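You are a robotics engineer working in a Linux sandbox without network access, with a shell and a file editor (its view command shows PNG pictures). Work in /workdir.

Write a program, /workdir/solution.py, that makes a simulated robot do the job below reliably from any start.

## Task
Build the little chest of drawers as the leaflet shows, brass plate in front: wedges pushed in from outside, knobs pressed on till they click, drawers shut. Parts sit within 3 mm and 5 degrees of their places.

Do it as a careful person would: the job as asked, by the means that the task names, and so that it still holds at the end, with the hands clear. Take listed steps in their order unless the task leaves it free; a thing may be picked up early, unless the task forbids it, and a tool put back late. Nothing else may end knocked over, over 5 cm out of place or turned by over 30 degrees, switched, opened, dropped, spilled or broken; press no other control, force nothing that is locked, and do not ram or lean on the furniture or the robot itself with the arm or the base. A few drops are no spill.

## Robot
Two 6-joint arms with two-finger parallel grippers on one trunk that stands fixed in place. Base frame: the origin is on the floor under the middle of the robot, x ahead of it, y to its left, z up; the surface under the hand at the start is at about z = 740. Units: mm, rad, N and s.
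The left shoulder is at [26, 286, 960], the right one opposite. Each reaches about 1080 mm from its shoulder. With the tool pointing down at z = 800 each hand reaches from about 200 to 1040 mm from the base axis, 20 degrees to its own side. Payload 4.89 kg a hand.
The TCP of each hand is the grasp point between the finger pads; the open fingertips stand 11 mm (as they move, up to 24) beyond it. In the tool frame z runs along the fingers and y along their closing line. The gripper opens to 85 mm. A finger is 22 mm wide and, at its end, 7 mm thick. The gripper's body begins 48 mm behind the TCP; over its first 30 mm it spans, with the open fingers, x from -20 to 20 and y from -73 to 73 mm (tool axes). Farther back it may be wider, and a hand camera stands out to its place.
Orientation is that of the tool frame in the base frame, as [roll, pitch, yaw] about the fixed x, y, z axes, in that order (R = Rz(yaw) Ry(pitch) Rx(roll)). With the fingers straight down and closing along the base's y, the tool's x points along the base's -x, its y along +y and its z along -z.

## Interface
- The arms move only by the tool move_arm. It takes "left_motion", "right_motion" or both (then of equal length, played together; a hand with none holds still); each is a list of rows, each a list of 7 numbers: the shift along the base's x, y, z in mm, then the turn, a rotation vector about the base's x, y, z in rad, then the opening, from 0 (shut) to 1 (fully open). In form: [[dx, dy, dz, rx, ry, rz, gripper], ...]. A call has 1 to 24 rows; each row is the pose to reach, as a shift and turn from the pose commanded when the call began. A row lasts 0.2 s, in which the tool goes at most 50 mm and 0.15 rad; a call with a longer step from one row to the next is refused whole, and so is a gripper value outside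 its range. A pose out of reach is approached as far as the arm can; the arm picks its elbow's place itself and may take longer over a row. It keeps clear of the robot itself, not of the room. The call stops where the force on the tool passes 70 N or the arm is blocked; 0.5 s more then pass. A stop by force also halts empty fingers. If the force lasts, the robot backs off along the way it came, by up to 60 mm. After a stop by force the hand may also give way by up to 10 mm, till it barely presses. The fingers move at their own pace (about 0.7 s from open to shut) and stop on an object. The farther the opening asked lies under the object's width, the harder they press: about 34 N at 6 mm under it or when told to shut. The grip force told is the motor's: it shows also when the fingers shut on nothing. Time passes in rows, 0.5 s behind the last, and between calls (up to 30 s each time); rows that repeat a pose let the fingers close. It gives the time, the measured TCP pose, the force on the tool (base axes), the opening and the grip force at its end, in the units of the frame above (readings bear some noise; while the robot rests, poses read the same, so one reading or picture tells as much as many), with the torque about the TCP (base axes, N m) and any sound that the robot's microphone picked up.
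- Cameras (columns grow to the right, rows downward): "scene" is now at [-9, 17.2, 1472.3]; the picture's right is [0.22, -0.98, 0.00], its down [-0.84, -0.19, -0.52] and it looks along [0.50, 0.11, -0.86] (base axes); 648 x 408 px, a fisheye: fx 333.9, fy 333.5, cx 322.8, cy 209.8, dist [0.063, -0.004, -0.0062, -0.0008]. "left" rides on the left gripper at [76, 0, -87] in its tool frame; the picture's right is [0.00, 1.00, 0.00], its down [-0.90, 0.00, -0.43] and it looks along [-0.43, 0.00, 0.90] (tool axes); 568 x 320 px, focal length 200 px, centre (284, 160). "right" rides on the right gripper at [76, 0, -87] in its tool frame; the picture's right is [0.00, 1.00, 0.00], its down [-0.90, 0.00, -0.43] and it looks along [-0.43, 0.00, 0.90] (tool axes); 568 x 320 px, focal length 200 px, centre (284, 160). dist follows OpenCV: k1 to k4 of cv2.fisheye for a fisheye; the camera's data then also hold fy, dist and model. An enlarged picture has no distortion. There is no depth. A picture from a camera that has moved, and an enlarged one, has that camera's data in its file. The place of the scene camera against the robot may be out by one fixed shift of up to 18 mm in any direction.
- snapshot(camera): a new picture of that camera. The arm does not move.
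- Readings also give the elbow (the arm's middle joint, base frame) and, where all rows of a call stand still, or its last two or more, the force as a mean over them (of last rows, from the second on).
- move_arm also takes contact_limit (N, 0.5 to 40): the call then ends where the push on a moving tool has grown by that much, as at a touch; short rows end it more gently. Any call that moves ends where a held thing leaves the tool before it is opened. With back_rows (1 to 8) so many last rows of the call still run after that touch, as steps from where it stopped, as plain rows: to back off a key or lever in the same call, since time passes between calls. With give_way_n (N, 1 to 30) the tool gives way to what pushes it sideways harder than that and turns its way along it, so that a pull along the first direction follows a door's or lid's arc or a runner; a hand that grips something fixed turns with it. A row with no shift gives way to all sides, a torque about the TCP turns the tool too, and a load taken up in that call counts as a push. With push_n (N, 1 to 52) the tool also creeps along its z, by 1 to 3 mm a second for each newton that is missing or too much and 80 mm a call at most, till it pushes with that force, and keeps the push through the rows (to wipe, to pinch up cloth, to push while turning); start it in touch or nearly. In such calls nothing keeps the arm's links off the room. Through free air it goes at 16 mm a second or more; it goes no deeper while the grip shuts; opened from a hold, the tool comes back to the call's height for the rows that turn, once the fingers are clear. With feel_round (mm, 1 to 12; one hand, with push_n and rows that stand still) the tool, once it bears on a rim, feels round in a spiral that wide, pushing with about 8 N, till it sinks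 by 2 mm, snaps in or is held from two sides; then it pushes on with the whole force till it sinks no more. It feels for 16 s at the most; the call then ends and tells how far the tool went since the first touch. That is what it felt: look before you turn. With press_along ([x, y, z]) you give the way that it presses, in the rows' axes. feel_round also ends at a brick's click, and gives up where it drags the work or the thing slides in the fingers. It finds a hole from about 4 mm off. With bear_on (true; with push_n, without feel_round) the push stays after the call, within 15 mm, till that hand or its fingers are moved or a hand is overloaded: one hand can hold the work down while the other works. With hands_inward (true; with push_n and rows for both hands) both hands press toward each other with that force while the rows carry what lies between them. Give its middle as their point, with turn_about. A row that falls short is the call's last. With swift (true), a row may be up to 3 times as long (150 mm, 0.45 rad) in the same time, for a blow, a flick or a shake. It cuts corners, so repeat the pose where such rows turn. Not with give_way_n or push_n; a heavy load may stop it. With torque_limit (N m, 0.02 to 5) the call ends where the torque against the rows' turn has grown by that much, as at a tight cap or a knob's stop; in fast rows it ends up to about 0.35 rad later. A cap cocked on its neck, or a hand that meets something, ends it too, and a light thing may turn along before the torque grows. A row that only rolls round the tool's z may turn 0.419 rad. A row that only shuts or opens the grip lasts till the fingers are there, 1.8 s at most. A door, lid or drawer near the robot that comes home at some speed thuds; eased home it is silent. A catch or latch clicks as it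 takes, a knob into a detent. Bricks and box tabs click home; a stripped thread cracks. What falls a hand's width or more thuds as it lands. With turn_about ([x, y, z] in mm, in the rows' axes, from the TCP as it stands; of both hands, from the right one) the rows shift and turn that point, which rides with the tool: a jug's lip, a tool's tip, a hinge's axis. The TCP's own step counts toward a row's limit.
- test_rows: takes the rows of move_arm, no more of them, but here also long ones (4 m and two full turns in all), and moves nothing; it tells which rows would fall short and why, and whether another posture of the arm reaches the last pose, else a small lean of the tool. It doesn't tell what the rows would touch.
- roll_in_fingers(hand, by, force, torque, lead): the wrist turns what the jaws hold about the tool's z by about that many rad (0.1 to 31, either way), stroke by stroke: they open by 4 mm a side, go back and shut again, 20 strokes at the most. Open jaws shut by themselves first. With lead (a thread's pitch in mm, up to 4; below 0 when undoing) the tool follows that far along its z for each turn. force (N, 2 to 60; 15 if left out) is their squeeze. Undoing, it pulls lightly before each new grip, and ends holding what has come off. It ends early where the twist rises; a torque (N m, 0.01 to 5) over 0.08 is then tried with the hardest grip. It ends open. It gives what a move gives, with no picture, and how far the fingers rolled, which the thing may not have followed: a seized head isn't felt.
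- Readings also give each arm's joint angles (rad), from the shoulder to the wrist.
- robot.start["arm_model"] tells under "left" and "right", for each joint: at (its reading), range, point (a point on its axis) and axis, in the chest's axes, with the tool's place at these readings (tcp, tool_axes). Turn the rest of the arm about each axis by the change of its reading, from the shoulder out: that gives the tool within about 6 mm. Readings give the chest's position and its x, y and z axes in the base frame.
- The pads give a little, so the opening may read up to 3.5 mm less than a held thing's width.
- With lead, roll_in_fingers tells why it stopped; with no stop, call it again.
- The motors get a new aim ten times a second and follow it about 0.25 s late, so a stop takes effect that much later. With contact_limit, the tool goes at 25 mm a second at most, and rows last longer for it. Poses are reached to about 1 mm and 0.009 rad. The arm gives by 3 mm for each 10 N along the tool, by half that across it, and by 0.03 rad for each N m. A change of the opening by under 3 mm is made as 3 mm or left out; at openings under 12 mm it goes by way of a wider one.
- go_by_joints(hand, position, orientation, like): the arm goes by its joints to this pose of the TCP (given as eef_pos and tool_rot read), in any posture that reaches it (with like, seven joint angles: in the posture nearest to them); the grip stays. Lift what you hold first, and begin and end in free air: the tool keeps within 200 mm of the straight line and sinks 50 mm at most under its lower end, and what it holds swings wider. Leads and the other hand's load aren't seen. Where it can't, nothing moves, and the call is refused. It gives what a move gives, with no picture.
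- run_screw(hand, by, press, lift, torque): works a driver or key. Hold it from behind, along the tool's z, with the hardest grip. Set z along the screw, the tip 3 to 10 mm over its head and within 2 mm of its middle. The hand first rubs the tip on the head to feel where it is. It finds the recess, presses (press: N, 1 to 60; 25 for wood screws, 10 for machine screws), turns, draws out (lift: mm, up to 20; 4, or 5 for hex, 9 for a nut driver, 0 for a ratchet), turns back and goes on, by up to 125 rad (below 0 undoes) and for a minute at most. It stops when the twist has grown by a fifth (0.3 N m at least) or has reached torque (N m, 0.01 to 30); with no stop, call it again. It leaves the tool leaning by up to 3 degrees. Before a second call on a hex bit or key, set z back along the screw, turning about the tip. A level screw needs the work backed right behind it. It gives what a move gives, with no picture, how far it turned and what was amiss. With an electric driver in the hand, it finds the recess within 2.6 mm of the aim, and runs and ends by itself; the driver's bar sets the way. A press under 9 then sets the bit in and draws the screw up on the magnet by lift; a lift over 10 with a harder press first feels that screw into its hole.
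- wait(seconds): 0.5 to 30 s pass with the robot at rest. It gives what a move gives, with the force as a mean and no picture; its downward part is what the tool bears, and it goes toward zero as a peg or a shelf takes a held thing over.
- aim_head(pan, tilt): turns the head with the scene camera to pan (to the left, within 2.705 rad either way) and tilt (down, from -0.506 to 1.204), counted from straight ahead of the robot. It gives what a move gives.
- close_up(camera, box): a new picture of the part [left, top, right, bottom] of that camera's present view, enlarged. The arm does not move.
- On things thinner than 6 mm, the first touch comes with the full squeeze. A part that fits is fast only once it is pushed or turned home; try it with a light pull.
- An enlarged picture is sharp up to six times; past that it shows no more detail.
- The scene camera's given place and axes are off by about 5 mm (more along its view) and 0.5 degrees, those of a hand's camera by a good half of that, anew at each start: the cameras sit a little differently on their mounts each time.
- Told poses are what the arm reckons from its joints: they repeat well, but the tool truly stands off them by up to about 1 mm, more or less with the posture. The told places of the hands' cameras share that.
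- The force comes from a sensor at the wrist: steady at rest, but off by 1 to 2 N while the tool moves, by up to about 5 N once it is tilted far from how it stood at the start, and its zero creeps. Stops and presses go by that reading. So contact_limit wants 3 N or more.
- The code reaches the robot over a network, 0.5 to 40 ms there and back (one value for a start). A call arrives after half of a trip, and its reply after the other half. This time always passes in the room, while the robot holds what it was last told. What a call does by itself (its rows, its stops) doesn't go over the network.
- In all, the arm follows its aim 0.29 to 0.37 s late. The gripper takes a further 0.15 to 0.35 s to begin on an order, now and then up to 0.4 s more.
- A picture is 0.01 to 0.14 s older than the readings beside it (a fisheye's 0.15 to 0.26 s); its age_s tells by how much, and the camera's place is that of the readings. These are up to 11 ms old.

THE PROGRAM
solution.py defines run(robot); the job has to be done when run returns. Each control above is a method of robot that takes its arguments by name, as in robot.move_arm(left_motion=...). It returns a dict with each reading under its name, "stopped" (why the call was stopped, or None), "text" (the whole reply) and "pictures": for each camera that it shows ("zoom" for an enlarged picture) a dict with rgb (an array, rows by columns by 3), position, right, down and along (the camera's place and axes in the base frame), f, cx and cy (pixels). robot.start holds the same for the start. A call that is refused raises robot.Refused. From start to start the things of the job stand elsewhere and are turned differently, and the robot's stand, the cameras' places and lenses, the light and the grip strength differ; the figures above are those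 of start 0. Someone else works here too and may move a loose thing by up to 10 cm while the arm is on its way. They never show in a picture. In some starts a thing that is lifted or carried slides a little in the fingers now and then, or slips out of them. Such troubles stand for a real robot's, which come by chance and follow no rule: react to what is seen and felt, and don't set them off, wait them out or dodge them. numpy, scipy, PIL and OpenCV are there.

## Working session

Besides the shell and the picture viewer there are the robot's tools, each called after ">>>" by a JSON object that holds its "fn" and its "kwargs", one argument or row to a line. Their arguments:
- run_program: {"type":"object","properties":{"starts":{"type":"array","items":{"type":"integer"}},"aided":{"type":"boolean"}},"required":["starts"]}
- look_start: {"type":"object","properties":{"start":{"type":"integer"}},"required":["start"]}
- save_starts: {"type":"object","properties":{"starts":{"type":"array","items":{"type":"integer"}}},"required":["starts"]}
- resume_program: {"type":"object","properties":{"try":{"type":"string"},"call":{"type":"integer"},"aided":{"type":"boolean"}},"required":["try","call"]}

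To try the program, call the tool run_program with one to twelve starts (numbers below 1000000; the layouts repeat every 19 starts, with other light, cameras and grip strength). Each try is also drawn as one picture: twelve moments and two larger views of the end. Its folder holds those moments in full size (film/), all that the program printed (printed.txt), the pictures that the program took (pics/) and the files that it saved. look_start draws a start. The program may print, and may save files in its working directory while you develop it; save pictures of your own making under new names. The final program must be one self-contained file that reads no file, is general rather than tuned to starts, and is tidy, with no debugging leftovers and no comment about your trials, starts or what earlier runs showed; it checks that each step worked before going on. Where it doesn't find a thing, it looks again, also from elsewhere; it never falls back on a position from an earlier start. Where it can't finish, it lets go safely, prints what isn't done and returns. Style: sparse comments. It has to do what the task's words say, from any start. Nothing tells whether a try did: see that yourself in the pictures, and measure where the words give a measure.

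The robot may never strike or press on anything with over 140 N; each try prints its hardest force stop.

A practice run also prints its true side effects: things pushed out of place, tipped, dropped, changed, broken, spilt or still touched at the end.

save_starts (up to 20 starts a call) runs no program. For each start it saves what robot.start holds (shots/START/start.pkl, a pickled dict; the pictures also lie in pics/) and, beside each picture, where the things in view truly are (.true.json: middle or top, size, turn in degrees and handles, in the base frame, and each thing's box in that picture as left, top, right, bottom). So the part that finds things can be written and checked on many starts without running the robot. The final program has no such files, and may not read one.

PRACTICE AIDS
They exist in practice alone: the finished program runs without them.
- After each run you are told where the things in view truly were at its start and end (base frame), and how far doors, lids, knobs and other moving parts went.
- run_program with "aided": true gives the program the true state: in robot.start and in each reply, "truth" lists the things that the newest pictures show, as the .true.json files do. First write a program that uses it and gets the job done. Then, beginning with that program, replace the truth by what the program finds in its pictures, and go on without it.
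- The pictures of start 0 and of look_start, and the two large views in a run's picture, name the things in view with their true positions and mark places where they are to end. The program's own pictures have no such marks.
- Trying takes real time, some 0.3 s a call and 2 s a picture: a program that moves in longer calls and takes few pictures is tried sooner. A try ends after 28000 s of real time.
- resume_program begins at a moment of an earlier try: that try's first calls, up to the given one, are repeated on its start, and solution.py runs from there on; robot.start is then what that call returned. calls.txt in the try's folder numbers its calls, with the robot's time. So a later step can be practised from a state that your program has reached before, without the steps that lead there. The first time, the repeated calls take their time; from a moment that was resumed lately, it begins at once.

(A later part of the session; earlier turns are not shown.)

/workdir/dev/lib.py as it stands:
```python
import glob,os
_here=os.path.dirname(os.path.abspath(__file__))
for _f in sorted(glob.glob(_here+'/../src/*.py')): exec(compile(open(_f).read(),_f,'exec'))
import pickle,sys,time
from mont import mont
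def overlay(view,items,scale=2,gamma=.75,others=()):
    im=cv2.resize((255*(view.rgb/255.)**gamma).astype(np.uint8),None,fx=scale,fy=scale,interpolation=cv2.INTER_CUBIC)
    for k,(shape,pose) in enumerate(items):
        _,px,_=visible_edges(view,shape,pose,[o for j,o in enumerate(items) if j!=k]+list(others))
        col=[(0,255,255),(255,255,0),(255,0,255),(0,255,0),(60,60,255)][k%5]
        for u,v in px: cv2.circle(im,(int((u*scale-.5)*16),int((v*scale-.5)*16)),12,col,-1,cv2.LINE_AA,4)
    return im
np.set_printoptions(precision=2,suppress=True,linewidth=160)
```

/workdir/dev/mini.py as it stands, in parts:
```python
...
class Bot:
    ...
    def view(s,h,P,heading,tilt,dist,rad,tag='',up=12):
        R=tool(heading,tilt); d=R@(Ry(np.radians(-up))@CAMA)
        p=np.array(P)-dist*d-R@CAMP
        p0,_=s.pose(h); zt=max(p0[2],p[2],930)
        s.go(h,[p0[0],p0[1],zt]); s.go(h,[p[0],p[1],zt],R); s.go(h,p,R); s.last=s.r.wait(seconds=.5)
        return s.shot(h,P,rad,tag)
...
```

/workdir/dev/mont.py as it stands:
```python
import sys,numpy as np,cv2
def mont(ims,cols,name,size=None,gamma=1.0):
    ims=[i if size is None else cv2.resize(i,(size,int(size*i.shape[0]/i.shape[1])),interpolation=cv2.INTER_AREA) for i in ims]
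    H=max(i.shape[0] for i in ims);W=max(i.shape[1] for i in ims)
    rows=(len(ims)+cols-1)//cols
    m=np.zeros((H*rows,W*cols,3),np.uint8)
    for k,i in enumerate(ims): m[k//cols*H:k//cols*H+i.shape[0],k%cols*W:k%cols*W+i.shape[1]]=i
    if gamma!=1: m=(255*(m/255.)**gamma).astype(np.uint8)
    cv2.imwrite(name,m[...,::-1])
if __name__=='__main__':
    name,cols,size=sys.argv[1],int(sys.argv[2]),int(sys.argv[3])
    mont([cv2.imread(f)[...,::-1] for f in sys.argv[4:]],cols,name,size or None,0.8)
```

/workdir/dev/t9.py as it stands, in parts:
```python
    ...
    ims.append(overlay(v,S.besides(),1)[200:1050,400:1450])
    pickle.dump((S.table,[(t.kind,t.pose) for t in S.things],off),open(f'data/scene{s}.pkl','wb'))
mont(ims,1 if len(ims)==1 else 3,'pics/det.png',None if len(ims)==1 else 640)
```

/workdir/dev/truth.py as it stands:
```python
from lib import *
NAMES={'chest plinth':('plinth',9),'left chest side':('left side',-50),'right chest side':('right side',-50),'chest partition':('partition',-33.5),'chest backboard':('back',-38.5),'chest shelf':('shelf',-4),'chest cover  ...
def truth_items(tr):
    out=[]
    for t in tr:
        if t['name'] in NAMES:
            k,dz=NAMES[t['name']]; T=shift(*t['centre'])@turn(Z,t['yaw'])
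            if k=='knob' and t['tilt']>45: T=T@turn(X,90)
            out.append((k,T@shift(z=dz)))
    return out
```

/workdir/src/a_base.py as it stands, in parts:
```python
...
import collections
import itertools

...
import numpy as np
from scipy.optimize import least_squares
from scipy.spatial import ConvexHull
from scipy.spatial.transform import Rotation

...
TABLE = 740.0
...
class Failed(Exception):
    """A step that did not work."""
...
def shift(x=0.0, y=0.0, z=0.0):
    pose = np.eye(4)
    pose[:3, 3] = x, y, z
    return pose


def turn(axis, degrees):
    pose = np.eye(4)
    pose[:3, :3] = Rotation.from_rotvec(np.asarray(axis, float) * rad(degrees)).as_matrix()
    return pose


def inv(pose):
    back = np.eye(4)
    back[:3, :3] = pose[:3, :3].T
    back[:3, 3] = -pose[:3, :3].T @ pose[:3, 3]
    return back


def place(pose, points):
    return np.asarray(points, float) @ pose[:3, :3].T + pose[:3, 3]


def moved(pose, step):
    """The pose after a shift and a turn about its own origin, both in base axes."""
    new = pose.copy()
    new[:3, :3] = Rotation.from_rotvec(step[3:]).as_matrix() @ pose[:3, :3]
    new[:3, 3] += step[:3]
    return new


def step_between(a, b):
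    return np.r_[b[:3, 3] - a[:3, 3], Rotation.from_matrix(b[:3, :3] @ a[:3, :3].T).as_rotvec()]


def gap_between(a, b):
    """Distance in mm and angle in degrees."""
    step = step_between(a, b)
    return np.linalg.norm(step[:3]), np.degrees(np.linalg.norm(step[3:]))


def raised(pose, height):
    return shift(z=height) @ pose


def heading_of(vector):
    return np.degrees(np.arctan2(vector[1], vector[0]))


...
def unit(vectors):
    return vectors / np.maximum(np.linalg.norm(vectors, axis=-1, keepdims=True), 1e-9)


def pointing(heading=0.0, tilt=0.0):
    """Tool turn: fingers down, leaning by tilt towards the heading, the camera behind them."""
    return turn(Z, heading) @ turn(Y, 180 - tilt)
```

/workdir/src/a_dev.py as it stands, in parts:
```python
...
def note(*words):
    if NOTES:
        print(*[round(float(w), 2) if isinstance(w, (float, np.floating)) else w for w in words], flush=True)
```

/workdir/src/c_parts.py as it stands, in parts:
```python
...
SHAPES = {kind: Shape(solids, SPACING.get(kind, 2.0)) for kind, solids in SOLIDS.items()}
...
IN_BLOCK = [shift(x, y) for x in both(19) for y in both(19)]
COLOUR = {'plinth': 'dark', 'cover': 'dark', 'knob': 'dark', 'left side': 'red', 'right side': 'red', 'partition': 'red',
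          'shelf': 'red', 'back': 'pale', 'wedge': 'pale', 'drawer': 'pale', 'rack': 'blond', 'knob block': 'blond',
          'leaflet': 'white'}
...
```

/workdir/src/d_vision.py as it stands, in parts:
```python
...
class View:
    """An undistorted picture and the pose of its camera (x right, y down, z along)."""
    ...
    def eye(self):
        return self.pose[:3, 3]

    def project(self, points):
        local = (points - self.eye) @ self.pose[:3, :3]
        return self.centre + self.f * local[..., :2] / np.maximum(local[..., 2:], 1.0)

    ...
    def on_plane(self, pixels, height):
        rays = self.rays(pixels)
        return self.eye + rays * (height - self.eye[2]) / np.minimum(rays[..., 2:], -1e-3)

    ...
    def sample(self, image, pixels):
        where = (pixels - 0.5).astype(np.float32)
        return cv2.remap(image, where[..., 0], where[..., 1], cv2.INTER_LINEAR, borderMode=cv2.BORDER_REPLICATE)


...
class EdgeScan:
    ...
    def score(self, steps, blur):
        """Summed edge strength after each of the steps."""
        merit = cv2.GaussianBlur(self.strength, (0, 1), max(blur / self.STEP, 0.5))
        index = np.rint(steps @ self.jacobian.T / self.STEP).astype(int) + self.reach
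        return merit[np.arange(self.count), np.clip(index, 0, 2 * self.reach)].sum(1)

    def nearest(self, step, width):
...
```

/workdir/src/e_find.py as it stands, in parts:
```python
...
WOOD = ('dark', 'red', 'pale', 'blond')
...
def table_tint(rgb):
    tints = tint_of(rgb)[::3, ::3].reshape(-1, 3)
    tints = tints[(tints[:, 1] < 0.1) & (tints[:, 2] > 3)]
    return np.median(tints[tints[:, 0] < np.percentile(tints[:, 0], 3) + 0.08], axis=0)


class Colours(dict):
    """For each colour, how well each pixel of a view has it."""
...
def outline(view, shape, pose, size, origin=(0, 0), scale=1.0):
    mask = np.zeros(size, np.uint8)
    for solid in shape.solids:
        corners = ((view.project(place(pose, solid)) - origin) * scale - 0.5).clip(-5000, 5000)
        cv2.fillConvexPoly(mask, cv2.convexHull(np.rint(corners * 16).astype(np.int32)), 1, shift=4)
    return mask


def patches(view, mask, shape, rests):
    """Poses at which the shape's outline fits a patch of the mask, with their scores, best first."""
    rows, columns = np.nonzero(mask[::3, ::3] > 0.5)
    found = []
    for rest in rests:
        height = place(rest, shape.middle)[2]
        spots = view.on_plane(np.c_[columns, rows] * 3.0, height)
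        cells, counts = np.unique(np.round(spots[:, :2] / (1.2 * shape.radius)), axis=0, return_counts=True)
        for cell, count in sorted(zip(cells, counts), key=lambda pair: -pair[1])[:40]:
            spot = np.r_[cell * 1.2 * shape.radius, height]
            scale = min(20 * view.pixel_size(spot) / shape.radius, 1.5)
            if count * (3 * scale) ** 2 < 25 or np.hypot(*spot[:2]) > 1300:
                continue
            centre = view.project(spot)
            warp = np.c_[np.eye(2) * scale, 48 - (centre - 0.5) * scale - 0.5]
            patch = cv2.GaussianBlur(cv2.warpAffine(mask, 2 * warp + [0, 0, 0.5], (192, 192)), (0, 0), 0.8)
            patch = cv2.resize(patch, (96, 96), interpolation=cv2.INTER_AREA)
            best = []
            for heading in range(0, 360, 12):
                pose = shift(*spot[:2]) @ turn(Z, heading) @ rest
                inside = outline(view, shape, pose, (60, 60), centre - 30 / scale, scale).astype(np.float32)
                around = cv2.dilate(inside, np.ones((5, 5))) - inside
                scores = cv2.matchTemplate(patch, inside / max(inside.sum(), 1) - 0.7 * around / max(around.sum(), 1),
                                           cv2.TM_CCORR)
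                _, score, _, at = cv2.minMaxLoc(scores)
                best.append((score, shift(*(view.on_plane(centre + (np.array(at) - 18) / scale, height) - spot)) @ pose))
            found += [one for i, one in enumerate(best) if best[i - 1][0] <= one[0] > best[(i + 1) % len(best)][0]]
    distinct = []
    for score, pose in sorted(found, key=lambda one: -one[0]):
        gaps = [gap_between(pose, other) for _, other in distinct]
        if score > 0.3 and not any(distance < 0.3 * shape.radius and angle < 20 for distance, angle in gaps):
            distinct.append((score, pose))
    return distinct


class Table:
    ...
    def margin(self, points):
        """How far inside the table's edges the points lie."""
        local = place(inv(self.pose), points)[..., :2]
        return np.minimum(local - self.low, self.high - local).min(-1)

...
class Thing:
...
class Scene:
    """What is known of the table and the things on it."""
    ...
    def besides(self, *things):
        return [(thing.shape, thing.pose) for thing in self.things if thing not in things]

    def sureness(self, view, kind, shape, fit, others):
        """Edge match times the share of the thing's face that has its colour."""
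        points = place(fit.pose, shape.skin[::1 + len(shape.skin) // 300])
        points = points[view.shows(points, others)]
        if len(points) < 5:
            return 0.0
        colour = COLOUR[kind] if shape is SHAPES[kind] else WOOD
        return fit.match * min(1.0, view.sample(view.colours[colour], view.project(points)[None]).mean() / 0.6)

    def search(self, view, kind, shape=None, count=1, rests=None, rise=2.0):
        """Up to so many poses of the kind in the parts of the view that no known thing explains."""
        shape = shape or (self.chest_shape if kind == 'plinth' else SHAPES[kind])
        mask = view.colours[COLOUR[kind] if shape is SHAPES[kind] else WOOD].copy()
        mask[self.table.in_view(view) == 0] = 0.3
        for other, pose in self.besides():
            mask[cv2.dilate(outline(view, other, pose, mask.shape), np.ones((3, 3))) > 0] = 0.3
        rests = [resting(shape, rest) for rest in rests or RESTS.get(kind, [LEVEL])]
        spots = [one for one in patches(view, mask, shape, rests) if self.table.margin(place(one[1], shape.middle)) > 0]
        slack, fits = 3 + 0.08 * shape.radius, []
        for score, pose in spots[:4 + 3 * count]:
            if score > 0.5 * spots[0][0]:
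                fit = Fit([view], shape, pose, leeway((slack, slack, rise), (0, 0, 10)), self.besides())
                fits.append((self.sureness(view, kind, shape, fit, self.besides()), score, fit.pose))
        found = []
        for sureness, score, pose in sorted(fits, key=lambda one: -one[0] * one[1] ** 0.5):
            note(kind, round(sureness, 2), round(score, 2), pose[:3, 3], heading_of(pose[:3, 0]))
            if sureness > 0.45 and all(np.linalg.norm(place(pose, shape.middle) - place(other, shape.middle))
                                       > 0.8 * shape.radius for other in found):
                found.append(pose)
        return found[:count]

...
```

View /workdir/pics/det.png

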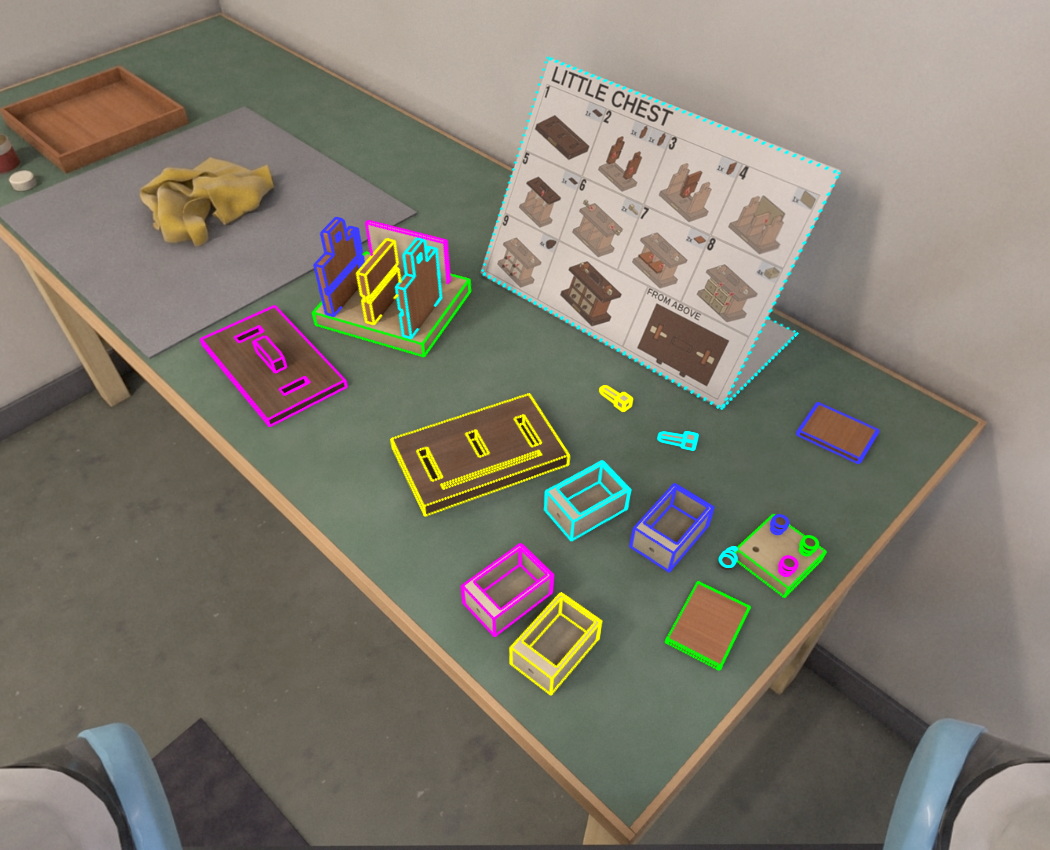

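```bash
cd /workdir; python3 - <<'E'
p='src/e_find.py'; s=open(p).read()
a=s.index("            centre = view.project(spot)\n"); b=s.index("            found += [one for")
s=s[:a]+"""            centre = view.project(spot)
            warp = np.c_[np.eye(2) * 2 * scale, 96 - (centre - 0.5) * 2 * scale - 0.5]
            patch = cv2.resize(cv2.warpAffine(mask, warp, (192, 192)), (96, 96), interpolation=cv2.INTER_AREA)
            spectrum, best = fft.rfft2(patch), []
            for heading in range(0, period, 12):
                pose = shift(*spot[:2]) @ turn(Z, heading) @ rest
                inside = outline(view, shape, pose, (60, 60), centre - 30 / scale, scale).astype(np.float32)
                around = cv2.dilate(inside, np.ones((5, 5))) - inside
                stencil = inside / max(inside.sum(), 1) - 0.7 * around / max(around.sum(), 1)
                _, score, _, at = cv2.minMaxLoc(fft.irfft2(spectrum * fft.rfft2(stencil, (96, 96)).conj())[:37, :37])
                best.append((score, shift(*(view.on_plane(centre + (np.array(at) - 18) / scale, height) - spot)) @ pose))
"""+s[b:]
s=s.replace("def patches(view, mask, shape, rests):","def patches(view, mask, shape, rests, period):")
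s=s.replace("""    for score, pose in sorted(found, key=lambda one: -one[0]):
        gaps = [gap_between(pose, other) for _, other in distinct]
        if score > 0.3 and not any(distance < 0.3 * shape.radius and angle < 20 for distance, angle in gaps):
""","""    for score, pose in sorted(found, key=lambda one: -one[0])[:80]:
        gaps = (gap_between(pose, other) for _, other in distinct)
        if score > 0.3 and not any(distance < 0.3 * shape.radius and angle < 20 for distance, angle in gaps):
""")
s=s.replace("""        spots = [one for one in patches(view, mask, shape, rests) if self.table.margin(place(one[1], shape.middle)) > 0]
""","""        spots = patches(view, mask, shape, rests, PERIOD.get(kind, 360))
        spots = [one for one in spots if self.table.margin(place(one[1], shape.middle)) > 0]
""")
s=s.replace("if score > 0.5 * spots[0][0]:","if score > 0.7 * spots[min(2 * count, len(spots)) - 1][0]:")
s=s.replace("""        colour = COLOUR[kind] if shape is SHAPES[kind] else WOOD
        return fit.match * min(1.0, view.sample(view.colours[colour], view.project(points)[None]).mean() / 0.6)
""","""        own, green = (view.sample(view.colours[colour], view.project(points)[None]).mean()
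                      for colour in (COLOUR[kind] if shape is SHAPES[kind] else WOOD, 'green'))
        return fit.match * min(1.0, own / 0.5) * min(1.0, 1.1 - green) ** 3
""")
open(p,'w').write(s)
p='src/c_parts.py'; s=open(p).read()
s=s.replace("COLOUR = {","PERIOD = {'cover': 180, 'shelf': 180, 'knob block': 90}\nCOLOUR = {")
open(p,'w').write(s)
p='src/a_base.py'; s=open(p).read()
s=s.replace("from scipy.optimize","from scipy import fft\nfrom scipy.optimize")
open(p,'w').write(s)
p='src/d_vision.py'; s=open(p).read()
s=s.replace("""        merit = cv2.GaussianBlur(self.strength, (0, 1), max(blur / self.STEP, 0.5))
        index = np.rint(steps @ self.jacobian.T / self.STEP).astype(int) + self.reach
        return merit[np.arange(self.count), np.clip(index, 0, 2 * self.reach)].sum(1)
""","""        stride = 1 + self.count // 200
        merit = cv2.GaussianBlur(self.strength[::stride], (0, 1), max(blur / self.STEP, 0.5))
        columns = (steps @ self.jacobian[::stride].T / self.STEP + self.reach).astype(np.float32)
        rows = np.broadcast_to(np.arange(len(merit), dtype=np.float32), columns.shape)
        return stride * cv2.remap(merit, columns, rows, cv2.INTER_NEAREST, borderMode=cv2.BORDER_REPLICATE).sum(1)
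""")
open(p,'w').write(s)
E
python3 dev/t9.py 0 1 2 3 4 5 6 7 8 9 10 11 12 13 14 15 16 17 18
```

```text
0 dz 0.5 [-0.45  2.98  0.  ] missing {} [] 14.4
1 dz 5.4 [ 7.12  0.41 -0.02] missing {} [] 7.5
2 dz 4.6 [-10.88   1.77  -0.02] missing {} [] 7.6
3 dz 12.5 [-7.31 -3.77 -0.  ] missing {} [] 8.8
4 dz 14.8 [-8.37  5.78  0.05] missing {} [] 9.8
5 dz 5.0 [-0.1  19.12 -0.04] missing {} [] 11.5
6 dz 9.4 [ 2.93 -8.19 -0.02] missing {} [] 10.8
7 dz -1.0 [-5.67  3.44  0.04] missing {} [] 10.5
8 dz 16.0 [ -1.72 -13.38   0.04] missing {} [] 10.3
9 dz -6.8 [ -4.29 -10.68   0.05] missing {} [] 11.7
10 dz 1.8 [-11.59  10.82  -0.01] missing {} [] 10.1
11 dz -4.2 [10.67 -7.2  -0.04] missing {} [] 12.4
12 dz 3.8 [-12.48  -9.35   0.04] missing {} [] 11.9
13 dz -3.2 [ 8.18 -6.2   0.03] missing {} [] 12.7
14 dz 9.7 [ -6.22 -11.03   0.  ] missing {} [] 17.0
15 dz 8.7 [ 5.24 -3.2   0.05] missing {} [] 11.1
16 dz 0.9 [ 7.31 -8.84 -0.02] missing {} [] 10.6
17 dz 5.2 [-3.   13.2   0.02] missing {} [] 8.9
18 dz -5.8 [ 2.76 -5.83  0.02] missing {} [] 14.1
```

```bash
cd /workdir; cat > src/b_shapes.py <<'E'

# ---------------------------------------------------------------- shapes

def box(x, y, z):
    return np.array(list(itertools.product(x, y, z)), float)


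def both(half):
    return -half, half


def hull(*corners):
    return np.vstack(corners)


def ring(radius, z, count=16):
    angles = np.arange(count) * 2 * np.pi / count
    return np.c_[radius * np.cos(angles), radius * np.sin(angles), np.full(count, z)]


def cut(size, *holes):
    """A box less some boxes, as a list of boxes."""
    pieces = [np.array(size, float)]
    for hole in np.array(holes, float):
        kept = []
        for piece in pieces:
            if (hole[:, 0] >= piece[:, 1]).any() or (hole[:, 1] <= piece[:, 0]).any():
                kept.append(piece)
                continue
            for axis, end in itertools.product((2, 1, 0), (0, 1)):
                if piece[axis, 0] < hole[axis, end] < piece[axis, 1]:
                    slab = piece.copy()
                    slab[axis, 1 - end] = piece[axis, end] = hole[axis, end]
                    kept.append(slab)
        pieces = kept
    return [box(*piece) for piece in pieces]


class Body:
    """A union of convex solids."""

    def __init__(self, solids):
        self._measure(solids)
        planes = [np.unique(ConvexHull(solid).equations.round(6), axis=0) for solid in solids]
        most = max(map(len, planes))
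        self.planes = np.array([p[np.arange(most) % len(p)] for p in planes])

    def _measure(self, solids):
        self.solids = solids
        self.corners = np.vstack(solids)
        self.middle = (self.corners.min(0) + self.corners.max(0)) / 2
        self.radius = np.linalg.norm(self.corners - self.middle, axis=1).max()

    def depth(self, points):
        """How far inside the points lie; below zero they are at least that far outside."""
        return -(self.planes[..., :3] @ points.T + self.planes[..., 3:]).max(1).min(0)

    def gap_to(self, points, enough):
        low, high = self.corners.min(0) - enough, self.corners.max(0) + enough
        points = points[((points > low) & (points < high)).all(1)]
        return min(-self.depth(points).max(), enough) if len(points) else enough

    def hides(self, points, eye, margin=-0.005):
        """Which of the points the body, grown by the margin, hides from the eye."""
        hidden = np.linalg.norm(np.cross(unit(points - eye), self.middle - eye), axis=1) < self.radius + 2 * abs(margin)
        start = self.planes[..., :3] @ points[hidden].T + self.planes[..., 3:] - margin
        rate = self.planes[..., :3] @ (eye - points[hidden]).T
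        rate[np.abs(rate) < 1e-9] = 1e-9
        crossing = -start / rate
        enter = np.where(rate < 0, crossing, 0).max(1)
        leave = np.where(rate > 0, crossing, 1).min(1)
        hidden[hidden] = (np.maximum(enter, 0) < np.minimum(leave, 1)).any(0)
        return hidden


class Shape(Body):
    """A body with points sampled along its edges and over its faces."""

    def __init__(self, solids, spacing=2.0):
        super().__init__(solids)
        hulls = [ConvexHull(solid) for solid in solids]
        self._sample_edges(hulls, spacing)
        self._sample_faces(hulls, 2.5 * spacing)
        self.cloud = np.vstack([self.corners, self.points[::2], self.skin])

    def _sample_edges(self, hulls, spacing):
        found = []
        for h in hulls:
            for face, others in enumerate(h.neighbors):
                for other in others[others > face]:
                    n1, n2 = h.equations[[face, other], :3]
                    if n1 @ n2 < 0.9999:
                        a, b = h.points[np.intersect1d(h.simplices[face], h.simplices[other])]
                        count = max(1, round(1.4 * (np.linalg.norm(b - a) / spacing) ** 0.8))
                        found += [(a + (b - a) * (i + 0.5) / count, unit(b - a), n1, n2) for i in range(count)]
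        points, along, n1, n2 = np.array(found).transpose(1, 0, 2)
        angles = (np.arange(24) + 0.5) * np.pi / 12
        around = np.cos(angles)[:, None, None] * n1 + np.sin(angles)[:, None, None] * np.cross(along, n1)
        filled = np.mean([self.depth(points + 0.05 * side + 0.01 * along) > -1e-4 for side in around], axis=0)
        keep = np.flatnonzero((np.abs(filled - 0.5) > 0.02) & (filled < 0.98))
        keep = keep[np.unique(points[keep].round(1), axis=0, return_index=True)[1]]
        self.points, self.along, self.n1, self.n2 = points[keep], along[keep], n1[keep], n2[keep]
        self.soft = np.abs(filled[keep] - 0.5) < 0.1

    def _sample_faces(self, hulls, spacing):
        triangles = np.vstack([h.points[h.simplices] for h in hulls])
        normals = np.vstack([h.equations[:, :3] for h in hulls])
        areas = np.linalg.norm(np.cross(*(triangles[:, 1:] - triangles[:, :1]).transpose(1, 0, 2)), axis=1) / 2
        random = np.random.default_rng(0)
        chosen = random.choice(len(areas), int(areas.sum() / spacing ** 2) + 20, p=areas / areas.sum())
        points = np.einsum('nk,nkd->nd', random.dirichlet(np.ones(3), len(chosen)), triangles[chosen])
        self.skin = points[self.depth(points + 0.1 * normals[chosen]) < 0]


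class Group(Body):
    """Several shapes at fixed poses to each other."""

    def __init__(self, members):
        self._measure([place(pose, solid) for shape, pose in members for solid in shape.solids])
        self.members = [(shape, inv(pose)) for shape, pose in members]
        for name in ('points', 'skin', 'cloud'):
            setattr(self, name, np.vstack([place(pose, getattr(shape, name)) for shape, pose in members]))
        for name in ('along', 'n1', 'n2'):
            setattr(self, name, np.vstack([getattr(shape, name) @ pose[:3, :3].T for shape, pose in members]))
        self.soft = np.concatenate([shape.soft for shape, _ in members])

    def depth(self, points):
        return np.max([shape.depth(place(back, points)) for shape, back in self.members], axis=0)

    def hides(self, points, eye, margin=-0.005):
        hidden = np.zeros(len(points), bool)
        for shape, back in self.members:
            hidden[~hidden] = shape.hides(place(back, points[~hidden]), place(back, eye), margin)
        return hidden
E
cat > src/f_arm.py <<'E'

# ---------------------------------------------------------------- the arms

SPAN = 85.0
UPPER_ARM, FOREARM, WRIST_OFFSET, WRIST_LINK, TOOL_LENGTH = 425.0, 392.0, 134.0, 100.0, 242.0
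TRUNK = Body([box((-300, 180), both(560), (0, 800)), box((-200, 70), both(120), (0, 1550))])


def fingertip(opening):
    """How far the fingertips stand beyond the tool point."""
    return np.interp(opening, (0, 13, 30, 51, 60, 73, 85), (24.1, 24.7, 23.7, 20.9, 19.0, 15.4, 11.2))


@functools.lru_cache(None)
def gripper(least, most):
    """The room that the gripper takes at all openings between the two."""
    tip, inner, outer = fingertip(least), least / 2, most / 2
    solids = [hull(box(both(20), both(outer + 22), (tip - 45,)), box(both(20), both(max(outer + 30, 48)), (tip - 62,)),
                   box(both(20), both(62 + outer / 4), (-78,))),
              hull(ring(40, -78, 8), ring(48, -95, 8), ring(48, -140, 8)),
              hull(box((35,), both(24), (-122, -98)), box((97,), both(24), (-77,)), box((108,), both(24), (-101, -122)))]
    for side in (1, -1):
        solids += [box(both(11), (side * inner, side * (outer + 7)), (tip - 8, tip)),
                   box(both(11), (side * inner, side * (outer + 13.5)), (tip - 36, tip - 7.5)),
                   hull(box(both(11), (side * inner, side * (outer + 13.5)), (tip - 32,)),
                        box(both(15), (side * inner, side * (outer + 30)), (tip - 43, tip - 56)))]
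    return Body(solids)


class Posture:
    """The elbow-up posture of an arm for one tool pose or an array of them."""

    def __init__(self, shoulder, tools):
        side, along = np.sign(shoulder[1]), tools[..., :3, 2]
        self.shoulder, self.tools = shoulder, tools
        self.wrist = tools[..., :3, 3] - TOOL_LENGTH * along
        x, y = np.moveaxis(self.wrist - shoulder, -1, 0)[:2]
        pan = np.arctan2(y, x) + side * np.arcsin(WRIST_OFFSET / np.maximum(np.hypot(x, y), WRIST_OFFSET))
        self.outward = side * np.stack([-np.sin(pan), np.cos(pan), 0 * pan], -1)
        self.link = side * unit(np.cross(along, self.outward))
        self.line = self.wrist - WRIST_LINK * self.link + WRIST_OFFSET * self.outward - shoulder
        self.spare = UPPER_ARM + FOREARM - np.linalg.norm(self.line, axis=-1)
        self.roll = np.degrees(np.arctan2((self.link * tools[..., :3, 1]).sum(-1), -(self.link * tools[..., :3, 0]).sum(-1)))
        self.tilt = np.degrees(np.arccos(np.clip(-along[..., 2], -1, 1)))
        self.possible = (self.spare > 10) & (self.spare < 600) & (np.abs(self.roll) < 168) & (self.tilt < 66)

    def strain(self):
        cost = 3 * np.exp(-self.spare.clip(0) / 35) + 0.2 * (self.roll / 120) ** 2 + (self.roll / 165) ** 10
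        return np.where(self.possible, cost, np.inf)

    def arm_balls(self):
        """Centres and radii of balls that cover the arm down to the gripper."""
        length = np.linalg.norm(self.line)
        ahead = (UPPER_ARM ** 2 - FOREARM ** 2 + length ** 2) / (2 * length)
        up = np.sign(self.shoulder[1]) * unit(np.cross(self.line, self.outward))
        elbow = self.shoulder + self.line * ahead / length + up * np.sqrt(max(UPPER_ARM ** 2 - ahead ** 2, 0))
        end, inward, along = self.shoulder + self.line, -WRIST_OFFSET * self.outward, self.tools[:3, 2]
        links = [(self.shoulder + inward, elbow + inward, 70, 8), (elbow + inward, elbow, 70, 3), (elbow, end, 52, 9),
                 (end - 0.1 * inward, end + inward, 50, 5), (end + inward - 20 * self.link, self.wrist, 50, 4),
                 (self.wrist - 20 * along, self.wrist + 100 * along, 48, 5)]
        return np.vstack([np.c_[np.linspace(a, b, count), np.full(count, radius)] for a, b, radius, count in links])

    def balls(self, opening):
        hand = np.array([(0, 0, -105, 50), (0, 0, -62, 32), (80, 0, -99, 38), (48, 0, -110, 28)]
                        + [ball for y in (1, -1) for ball in ((0, y * 46, -62, 32), (0, y * (opening / 2 + 14), -25, 26),
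                                                              (0, y * (opening / 2 + 5), 8, 20))], float)
        return np.vstack([self.arm_balls(), np.c_[place(self.tools, hand[:, :3]), hand[:, 3]]])


def ball_gap(some, others):
    return (cdist(some[:, :3], others[:, :3]) - some[:, 3:] - others[:, 3]).min()


def straight(a, b, length=45.0, angle=7.5):
    """Poses from a, left out, to b, in steps of at most that length and angle."""
    distance, degrees = gap_between(a, b)
    count, step = int(max(distance / length, degrees / angle)) + 1, step_between(a, b)
    return [moved(a, step * (i + 1) / count) for i in range(count)]


class Room:
    """The free room for one hand among the things, the table, the wall behind it and the other arm."""
    ENOUGH = 20.0

    def __init__(self, hand, table, things, other_arm=None):
        self.hand, self.table, self.other_arm = hand, table, other_arm
        self.things = [(place(pose, shape.middle), shape.radius, place(pose, shape.cloud)) for shape, pose in things]

    def near(self, point, reach):
        clouds = [cloud for middle, radius, cloud in self.things if np.linalg.norm(middle - point) < radius + reach]
        return np.vstack(clouds + [np.zeros((0, 3))])

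    def gap(self, tool, body, load=None):
        """The least gap at this tool pose, in mm; arm and wrist are counted as thicker than they are."""
        posture = Posture(self.hand.shoulder, tool)
        if not posture.possible:
            return -np.inf
        gap = min(self.ENOUGH, place(tool, body.corners)[:, 2].min() - TABLE + 1.0)
        balls = posture.balls(SPAN / 2)
        arm = balls[11:-10]
        gap = min(gap, (arm[:, 2] - arm[:, 3]).min() - TABLE - 15, -(TRUNK.depth(balls[11:, :3]) + balls[11:, 3]).max() - 10)
        if self.table is not None:
            gap = min(gap, (self.table.high[1] - place(inv(self.table.pose), balls[:, :3])[:, 1] - balls[:, 3]).min())
        if self.other_arm is not None:
            gap = min(gap, ball_gap(balls, self.other_arm) - 5)
        if gap < 0:
            return gap
        low = arm[arm[:, 2] - arm[:, 3] < TABLE + 300]
        points = self.near(posture.wrist, 320)[::4]
        if len(low) and len(points):
            gap = min(gap, (cdist(low[:, :3], points).min(1) - low[:, 3]).min() - 8)
        for part, pose in [(body, tool)] + ([(load[0], tool @ load[1])] if load else []):
            gap = min(gap, part.gap_to(place(inv(pose), self.near(place(pose, part.middle), part.radius + 20)), self.ENOUGH),
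                      place(pose, part.corners)[:, 2].min() - TABLE + 1.0)
        return gap

    def swing(self, a, b):
        """Poses from a to b on a straight line, the tool turning as the wrist's joints do."""
        rolls = [Posture(self.hand.shoulder, pose).roll for pose in (a, b)]
        poses = [a]
        for share in np.linspace(0, 1, 2 + int(max(abs(rolls[1] - rolls[0]), gap_between(a, b)[1]) / 25))[1:]:
            pose = a + share * (b - a)
            along = unit(pose[:3, 2])
            across = unit(np.cross(along, X))
            pose[:3, :3] = np.c_[np.cross(across, along), across, along]
            poses.append(pose @ turn(Z, np.interp(share, (0, 1), rolls) - Posture(self.hand.shoulder, pose).roll))
        path, last, travelled = [], a, 0.0
        fine = [pose for p, q in zip(poses, poses[1:]) for pose in straight(p, q, 10, 1.7)]
        for before, pose in zip([a] + fine, fine):
            if np.any(np.array(gap_between(last, pose)) > (48, 8.3)):
                path.append(before)
                last = before
        return path + [b]

    def path(self, a, b, body, load=None):
        """A free way from a to b that rises no higher than it must."""
        ends = min(self.gap(a, body, load), self.gap(b, body, load))
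        for height, pull in itertools.product((0, 30, 60, 100, 150, 210, 280), (0, 90, 200)):
            level = max(a[2, 3], b[2, 3]) + height
            tops = [shift(*(pull * unit((self.hand.shoulder - pose[:3, 3]) * (1, 1, 0)))) @ raised(pose, level - pose[2, 3])
                    for pose in (a, b)]
            if not Posture(self.hand.shoulder, np.array(tops)).possible.all():
                continue
            middle = self.swing(*tops)
            if all(self.gap(pose, body, load) > min(14, max(ends, 8)) for pose in middle[:-1] + tops):
                legs = straight(a, tops[0], 24), straight(tops[1], b, 24)
                if all(self.gap(pose, body, load) > min(ends - 1, 6) for pose in legs[0] + legs[1]):
                    return (straight(a, tops[0]) + middle + straight(tops[1], b))
        raise Failed(f'no free way for the {self.hand.name} hand')
E
python3 - <<'E'
p='/workdir/src/a_base.py'; s=open(p).read()
s=s.replace("import itertools","import functools\nimport itertools").replace("from scipy.spatial.transform","from scipy.spatial.distance import cdist\nfrom scipy.spatial.transform")
open(p,'w').write(s)
E
cat > dev/t10.py <<'E'
from lib import *
for s in (0,1,5,7):
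    d=pickle.load(open(f'shots/{s}/start.pkl','rb'))
    for h,sd in (('left',1),('right',-1)):
        T=shift(*d[h+'_eef_pos']); T[:3,:3]=Rotation.from_euler('xyz',d[h+'_tool_rot']).as_matrix()
        P=Posture(np.array([60,420*sd,960.]),T)
        print(h,P.arm_balls()[10,:3],d[h+'_elbow'],np.radians(P.roll),d[h+'_joint angles'][6],P.spare)
        print((Posture(P.shoulder,T@turn(Z,10)).roll-P.roll))
E
python3 dev/t10.py
```

```text
left [ 103.59  408.75 1382.61] [102.1, 402.0, 1382.8] -0.25324477523275984 0.251 272.2694896119931
10.0
right [ 120.08 -425.9  1380.69] [121.2, -419.0, 1380.9] -0.09633336769175926 -0.098 288.05015847355253
9.999999999999998
left [ 177.06  443.84 1367.86] [178.1, 437.0, 1368.0] 0.20145736779741805 -0.201 218.89903683038756
10.000000000000004
right [ 197.75 -415.42 1362.03] [196.7, -408.0, 1362.0] 0.0338173764673994 0.033 210.99906703956856
10.0
left [ 154.37  387.91 1373.14] [152.1, 381.1, 1373.1] -0.3262014311654617 0.326 284.14554856442294
9.999999999999995
right [ 140.3  -426.72 1377.29] [141.0, -420.0, 1377.0] -0.08303748431454701 -0.084 235.9707066996832
10.0
left [ 226.31  361.1  1346.65] [223.8, 355.2, 1347.1] -0.33878983351825726 0.339 196.90309029806645
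9.999999999999996
right [ 135.63 -446.59 1377.37] [138.1, -440.2, 1377.0] -0.3375014163900115 -0.339 297.1296666112555
10.0
```

```bash
cd /workdir; cat > src/g_hand.py <<'E'


class Link:
    """The robot and its latest readings."""

    def __init__(self, robot):
        self.robot, self.readings, self.text = robot, robot.start, ''

    def call(self, name, **arguments):
        count_call()
        try:
            reply = getattr(self.robot, name)(**arguments)
        except self.robot.Refused as refusal:
            raise Failed(f'the robot refused: {refusal}') from None
        if 'left_eef_pos' in reply:
            self.readings = {key: value for key, value in reply.items() if key not in ('pictures', 'truth')}
        return reply

    def close_up(self, camera, box):
        return self.call('close_up', camera=camera, box=[int(round(edge)) for edge in box])['pictures']['zoom']


class Hand:
    def __init__(self, link, name):
        start = link.robot.start
        self.link, self.name = link, name
        self.shoulder = np.add(start['chest position'], start['arm_model'][name]['point'][0])
        self.camera = View(start['pictures'][name])
        self.mount = inv(self.pose) @ self.camera.told
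        self.lens, self.tint = None, None
        self.aim, self.opening = self.pose, SPAN
        self.thing, self.grip, self.hold = None, None, None

    def reading(self, name):
        return np.array(self.link.readings[f'{self.name}_{name}'], float)

    @property
    def pose(self):
        pose = shift(*self.reading('eef_pos'))
        pose[:3, :3] = Rotation.from_euler('xyz', self.reading('tool_rot')).as_matrix()
        return pose

    @property
    def width(self):
        return float(self.reading('grip_width'))

    @property
    def body(self):
        width = round(self.width if self.thing else self.opening)
        return gripper(width, width)

    @property
    def load(self):
        return (self.thing.shape, self.grip) if self.thing else None

    def balls(self):
        return Posture(self.shoulder, self.pose).balls(self.width)

    def holds(self):
        return self.hold is not None and -4.5 < self.width - self.hold.width < 3.5

    def follow(self, poses, opening=None, **options):
        """Moves through the poses; tells whether a touch ended the move."""
        self.opening = self.opening if opening is None else opening
        for first in range(0, len(poses), 20):
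            part = poses[first:first + 20]
            rows = [[*map(float, step_between(self.aim, pose)), float(np.clip(self.opening / SPAN, 0, 1))] for pose in part]
            reply = self.link.call('move_arm', **{f'{self.name}_motion': rows}, **options)
            heard(reply)
            astray = gap_between(self.pose, part[-1])[0] > 6
            self.aim = self.pose if reply['stopped'] or astray or 'push_n' in options else part[-1]
            if self.thing and not self.holds():
                raise Failed(f'the {self.thing.kind} slipped out of the {self.name} hand')
            if options and (reply['stopped'] or astray):
                return True
            if reply['stopped'] or astray:
                raise Failed(f"the {self.name} hand was stopped: {reply['stopped'] or 'it fell short'}")
        return False

    def glide(self, pose, opening=None, pace=24.0, **options):
        return self.follow(straight(self.aim, pose, pace) + [pose], opening, **options)

    def corrected(self, pose):
        """The aim that takes out the arm's present lag on the way to the pose."""
        return moved(pose, step_between(self.pose, self.aim))

    def settle(self, pose, tolerance=0.3):
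        self.glide(pose)
        for _ in range(3):
            distance, angle = gap_between(self.pose, pose)
            if distance < tolerance and angle < 0.2:
                break
            self.follow([self.corrected(pose)] * 2)

    def set_fingers(self, opening):
        self.follow([self.aim], opening)

    def sees(self, tool, points):
        """The box of the camera's picture that the points fill at that tool pose, and whether they all fit in."""
        local = place(inv(tool @ self.mount), points)
        pixels = self.camera.centre + self.camera.f * local[:, :2] / np.maximum(local[:, 2:], 5)
        box = np.clip([pixels.min(0) - 3, pixels.max(0) + 3], 0, self.camera.size)
        return box, bool(((pixels > 0) & (pixels < self.camera.size)).all())

    def look(self, points=None):
        """A picture, enlarged to the points if there are any."""
        if points is None:
            picture = self.link.call('snapshot', camera=self.name)['pictures'][self.name]
        else:
            box = self.sees(self.pose, points)[0]
            half = np.maximum((box[1] - box[0]) / 2, self.camera.size / 10)
            middle = np.clip(box.mean(0), half, self.camera.size - half)
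            picture = self.link.close_up(self.name, np.r_[middle - half, middle + half])
        view = View(picture, LEVEL if self.lens is None else self.lens)
        view.tool = view.told @ inv(self.mount)
        view.blockers = [(Body(gripper(round(self.width), round(self.width)).solids[3:]), view.tool, 0.3), (PALM, view.tool, 0.0)]
        if self.tint is None:
            self.tint = table_tint(view.rgb)
        view.colours = Colours(view, self.tint)
        return view
E
cat > src/h_grasp.py <<'E'

# ---------------------------------------------------------------- grasps

class Hold:
    """A way to pinch a part: along an axis through a point, which lies so deep in the pads and so far off their middle."""

    def __init__(self, point, axis, width, depths, slides=(0,), play=10.0, cost=0.0):
        self.width, self.opening = width, min(width + play, SPAN)
        self.body = gripper(round(width + 3.2, 1), self.opening)
        grips, costs = [], []
        for closing, angle in itertools.product((axis, -axis), range(0, 360, 5)):
            along = place(turn(axis, angle), np.roll(np.abs(axis), 1))
            frame = shift(*point)
            frame[:3, :3] = np.c_[np.cross(closing, along), closing, along]
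            for depth, slide in itertools.product(depths, slides):
                grips.append(frame @ shift(-slide, 0, depth - fingertip(width)))
                costs.append(cost + 0.2 * abs(depth - depths[0]) + 0.05 * abs(slide))
        self.grips, self.costs = np.array(grips), np.array(costs)


SIDE_HOLDS = [Hold((0, 0, 102), X, 12, (14, 9)), Hold((0, 0, 100), Y, 36, (4, 1, -2), (0, -4, 4), cost=4)]
HOLDS = {
    'plinth': [Hold((x, -1, 0), X, 51.4, (6,), play=5.6) for x in both(32)],
    'left side': SIDE_HOLDS,
    'right side': SIDE_HOLDS,
    'partition': [Hold((0, 0, 70), X, 12, (12, 7)), Hold((0, 0, 68), Y, 80, (4, 1, -2), (0, -4, 4), cost=4)],
    'back': [Hold((x, 0, 71), Y, 6, (12, 7), play=12) for x in both(32)],
    'cover': [Hold((0, 0, 24), Y, 16, (9, 6, 3), play=14)],
    'wedge': [Hold((-15, 0, 7), Y, 14, (4.5, 3, 1.5), (0, -3, 3, -5, 5))],
    'shelf': [Hold((0, -27, 4), X, 58.3, (3.3, 2.3, 1.3, 0.3), play=9)],
    'drawer': [Hold((0, -27, 24), X, 50.9, (8, 3, 0), play=9)],
    'knob': [Hold((0, 0, 12.5), X, 15, (7, 5.5, 4, 2.5), (0, -2, 2, -4, 4, -6, 6), play=8)],
}

# Turns that leave a part as it was.
ALIKE = collections.defaultdict(lambda: [LEVEL], {
    'partition': [LEVEL, turn(Z, 180)], 'back': [LEVEL, turn(Z, 180)], 'cover': [LEVEL, turn(Z, 180)],
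    'shelf': [a @ b for a in (LEVEL, turn(Z, 180)) for b in (LEVEL, shift(z=8) @ turn(Y, 180))],
    'knob': [turn(Z, angle) for angle in range(0, 360, 15)],
})

# How a part goes in: the last stretch, on which it is guided; how far short of home the fingers let it go;
# the lean of the tool towards the chest; the play above its bed; the most force it needs.
Fitting = collections.namedtuple('Fitting', 'run short lean play force')
FITTINGS = {
    'left side': Fitting(14, 0, 0, 0, 12), 'right side': Fitting(14, 0, 0, 0, 12), 'partition': Fitting(14, 0, 0, 0, 12),
    'back': Fitting(85.2, 0, 0, 0, 12), 'cover': Fitting(32.8, 0, 0, 0, 14), 'wedge': Fitting(20.5, 0, 15, 0.6, 20),
    'shelf': Fitting(80, 38, 10, 0.35, 6), 'drawer': Fitting(80, 42, 20, 0.35, 6), 'knob': Fitting(8, 0, 40, 0, 30),
}
HOVER = 45.0

Plan = collections.namedtuple('Plan', 'hand thing hold grip source goal cost')


def backed(tool, distance):
    return tool @ shift(z=-distance)


def grasp_plans(room, thing, goals, way, lean, run, before, after):
    """The cheapest way for the room's hand to take the thing and bring it to one of the goals, or None.

    The rooms before and after are those with the thing still in its place and without it."""
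    hand, sources = room, np.array([thing.pose @ alike for alike in ALIKE[thing.kind]])
    options = []
    for hold in HOLDS[thing.kind]:
        picks, puts = (Posture(hand.shoulder, poses[:, None] @ hold.grips) for poses in (sources, np.array(goals)))
        pick_costs = picks.strain() + (picks.tilt / 45) ** 2 + Posture(hand.shoulder, raised(picks.tools, HOVER)).strain()
        if way[2] < -0.5:
            off = puts.tilt / 25
        else:
            wish = pointing(heading_of(way), lean)[:3, :3]
            off = np.degrees(np.arccos(np.clip(((puts.tools[..., :3, :3] * wish).sum((-1, -2)) - 1) / 2, -1, 1))) / 12
        put_costs = puts.strain() + np.where(off < 4, off ** 2, np.inf)
        totals = hold.costs + pick_costs.min(0) + put_costs.min(0)
        options += [(totals[i], hold, i, pick_costs[:, i], put_costs[:, i]) for i in np.flatnonzero(np.isfinite(totals))]
    best = None
    for total, hold, i, pick_costs, put_costs in sorted(options, key=lambda option: option[0])[:1500]:
        if best and total > best.cost - 0.5:
            break
        grip = hold.grips[i]

        def can_put(tool):
            return all(after.gap(pose, hold.body) > 1.5 for pose in (tool, shift(*-way * (run + 15)) @ tool, backed(tool, 30)))

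        def can_pick(tool):
            return all(before.gap(backed(tool, distance), hold.body) > 1.5 for distance in (0, 15, HOVER))

        goal = next((g for g in np.argsort(put_costs)[:4] if np.isfinite(put_costs[g]) and can_put(goals[g] @ grip)), None)
        if goal is None:
            continue
        source = next((s for s in np.argsort(pick_costs) if np.isfinite(pick_costs[s]) and can_pick(sources[s] @ grip)), None)
        if source is not None:
            cost = hold.costs[i] + pick_costs[source] + put_costs[goal]
            if not best or cost < best.cost:
                best = Plan(hand, thing, hold, grip, ALIKE[thing.kind][source], goal, cost)
    return best


def sites_for(scene, shoulders):
    """Places for the chest with its front towards the robot and room to work all round, best first."""
    chest = scene.all('plinth')[0]
    spots = box(np.arange(440, 800, 12), np.arange(-160, 340, 12), (TABLE + 18,))
    front = heading_of(scene.table.pose[:3, 0])
    tools = [(0, shift(-90, 0, 115) @ pointing(0, 15)), (0, shift(64, 0, 180) @ pointing(90)),
             (1, shift(90, 0, 115) @ pointing(180, 15)), (1, shift(-32, -70, 30) @ pointing(90, 42)),
             (1, shift(-32, -90, 80) @ pointing(90, 10))]
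    ranked = []
    for heading in np.arange(min(front, -90) - 10, -74, 7.5):
        sites = np.array([shift(*spot) for spot in spots]) @ turn(Z, heading)
        cost = 0.002 * np.linalg.norm(spots - chest.pose[:3, 3], axis=1)
        cost += sum(Posture(shoulders[side], sites @ tool).strain() for side, tool in tools)
        for corners, least in ((box(both(96), both(56), (0,)), 25), (box(both(60), (-140,), (0,)), -200)):
            margin = scene.table.margin(spots[:, None] + place(turn(Z, heading), corners)).min(1)
            cost += np.where(margin > least, 2 * np.exp(-margin.clip(-40) / 40), np.inf)
        for thing in scene.things:
            if thing is not chest:
                points = place(thing.pose, thing.shape.points[::1 + len(thing.shape.points) // 100])
                local = place(turn(Z, -heading), points[None] - spots[:, None])[..., :2]
                beside, ahead = (np.linalg.norm((np.abs(local - middle) - half).clip(0), axis=2).min(1)
                                 for middle, half in (((0, 0), (96, 56)), ((0, -120), (65, 65))))
                weight, reach = {'leaflet': (4, 45), 'cover': (2, 20)}.get(thing.kind, (3, 25))
                cost += np.where(beside > 10, weight * np.exp(-beside / reach), np.inf)
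                cost += {'cover': 0, 'drawer': 2, 'wedge': 0.5}.get(thing.kind, 6) * np.exp(-ahead / 15)
        ranked += [(cost[i], sites[i]) for i in np.argsort(cost)[:3] if np.isfinite(cost[i])]
    note('site costs', [round(one[0], 1) for one in sorted(ranked, key=lambda one: one[0])[:5]])
    return [site for _, site in sorted(ranked, key=lambda one: one[0])]
E
python3 - <<'E'
p='/workdir/src/f_arm.py'; s=open(p).read()
s=s.replace("""def fingertip(""","""PALM = Body([box(both(20), both(40), (-140, -48))])


def fingertip(""").replace("1550))])\n\n\nPALM","1550))])\nPALM")
open(p,'w').write(s)
p='/workdir/src/h_grasp.py'; s=open(p).read()
s=s.replace('''def grasp_plans(room, thing, goals, way, lean, run, before, after):
    """The cheapest way for the room's hand to take the thing and bring it to one of the goals, or None.

    The rooms before and after are those with the thing still in its place and without it."""
    hand, sources = room, np.array([thing.pose @ alike for alike in ALIKE[thing.kind]])
''','''def grasp_plan(before, after, thing, goals, way, lean=0, run=0):
    """The cheapest way to take the thing and bring it to one of the goals, or None.

    Before and after are the hand's rooms with the thing still in its place and without it."""
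    hand, sources = before.hand, np.array([thing.pose @ alike for alike in ALIKE[thing.kind]])
''')
open(p,'w').write(s)
E
cat > dev/t11.py <<'E'
from lib import *
import lib, types
lib.NOTES=False
class H: pass
hands=[]
for n,sd in (('left',1),('right',-1)):
    h=H(); h.name=n; h.shoulder=np.array([60,420*sd,960.]); hands.append(h)
ims=[]
for s in map(int,sys.argv[1:]):
    table,things,off=pickle.load(open(f'data/scene{s}.pkl','rb'))
    S=Scene(); S.table=table; S.things=[Thing(k,shift(*off)@p) for k,p in things]
    t=time.time(); site=sites_for(S,[h.shoulder for h in hands])[0]
    print(s,'site',site[:2,3],heading_of(site[:3,0]).round(),round(time.time()-t,1))
    chest=S.all('plinth')[0]
    im=np.zeros((450,600,3),np.uint8)
    def draw(shape,pose,col):
        for p in place(pose,shape.points): cv2.circle(im,(int(300-p[1]/2),int((1100-p[0])/2)),0,col,-1)
    for th in S.things: draw(th.shape,th.pose,(90,90,90) if th is chest else (255,255,255))
    draw(chest.shape,site,(0,255,0)); cv2.putText(im,str(s),(10,30),0,1,(255,255,0),2)
    c=place(table.pose,box(*np.c_[table.low,table.high],(0,)))[[0,1,3,2]]
    cv2.polylines(im,[np.c_[300-c[:,1]/2,(1100-c[:,0])/2].astype(np.int32)],True,(0,120,0))
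    ims.append(im)
    out=[]
    for kind,slot,way in [('plinth',LEVEL,-Z)]+PLACES:
        t=time.time(); f=FITTINGS.get(kind,Fitting(0,0,0,0,0)); w=site[:3,:3]@way
        goals=[shift(*-w*f.short)@site@slot@a for a in ALIKE[kind]]
        best=None
        for th in sorted(S.all(kind),key=lambda th:(th.pose[2,2]>.9,np.linalg.norm(th.middle-place(site,[0,-100,0])))):
            for h in hands:
                if kind=='wedge' and (h.name=='left')!=(way[0]>0): continue
                p=grasp_plan(Room(h,table,S.besides()),Room(h,table,S.besides(th)),th,goals,w,f.lean,f.run-f.short)
                if p and (not best or p.cost<best.cost): best=p
            if best: break
        if not best: out.append(f'{kind}:NONE'); continue
        pk=Posture(best.hand.shoulder,best.thing.pose@best.source@best.grip); pt=Posture(best.hand.shoulder,goals[best.goal]@best.grip)
        out.append(f"{kind[:5]}:{best.hand.name[0]} c{best.cost:.1f} t{pk.tilt:.0f}/{pt.tilt:.0f}"+(f' {time.time()-t:.0f}s' if time.time()-t>3 else ''))
        if kind=='plinth': chest.pose=site
        else:
            S.things.remove(best.thing); S.built.append((SHAPES[kind],slot)); chest.shape=Group(S.built)
    print('  ',' | '.join(out),flush=True)
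mont(ims,4,'pics/sites.png',480)
E
python3 dev/t11.py 0 3 4 12 14
```

```text
0 site [440.  20.] -102.0 1.8
   plint:l c0.0 t0/0 | left :l c0.0 t0/0 | right:l c0.0 t0/0 | parti:l c0.0 t0/0 | back:l c0.2 t0/0 | cover:r c0.1 t0/0 | wedge:l c6.3 t5/5 | wedge:r c0.9 t10/10 | shelf:l c0.3 t10/10 | shelf:r c0.3 t10/10 | drawe:r c2.6 t5/5 | drawe:l c0.3 t15/15 | drawe:l c0.3 t20/20 | drawer:NONE | knob:r c1.5 t50/40 | knob:l c11.0 t60/41 29s | knob:r c1.5 t50/40 5s | knob:r c2.0 t55/35 9s
3 site [668. 224.] -85.0 3.9
   plint:l c0.0 t0/0 | left :l c1.0 t15/15 | right:l c0.4 t10/10 | parti:l c0.6 t10/10 | back:l c5.0 t30/30 | cover:l c0.2 t0/0 | wedge:l c6.1 t30/30 | wedge:r c0.7 t15/15 | shelf:l c0.3 t10/10 | shelf:l c0.3 t10/10 | drawe:l c0.2 t20/20 | drawe:l c0.2 t20/20 | drawe:l c0.2 t20/20 | drawe:l c0.2 t20/20 | knob:r c1.4 t45/45 | knob:r c1.4 t45/45 | knob:r c1.4 t45/45 | knob:r c1.4 t45/45Traceback (most recent call last):
  File "/workdir/dev/t11.py", line 12, in <module>
    t=time.time(); site=sites_for(S,[h.shoulder for h in hands])[0]
                        ~~~~~~~~~~~~~~~~~~~~~~~~~~~~~~~~~~~~~~~~^^^
IndexError: list index out of range
```

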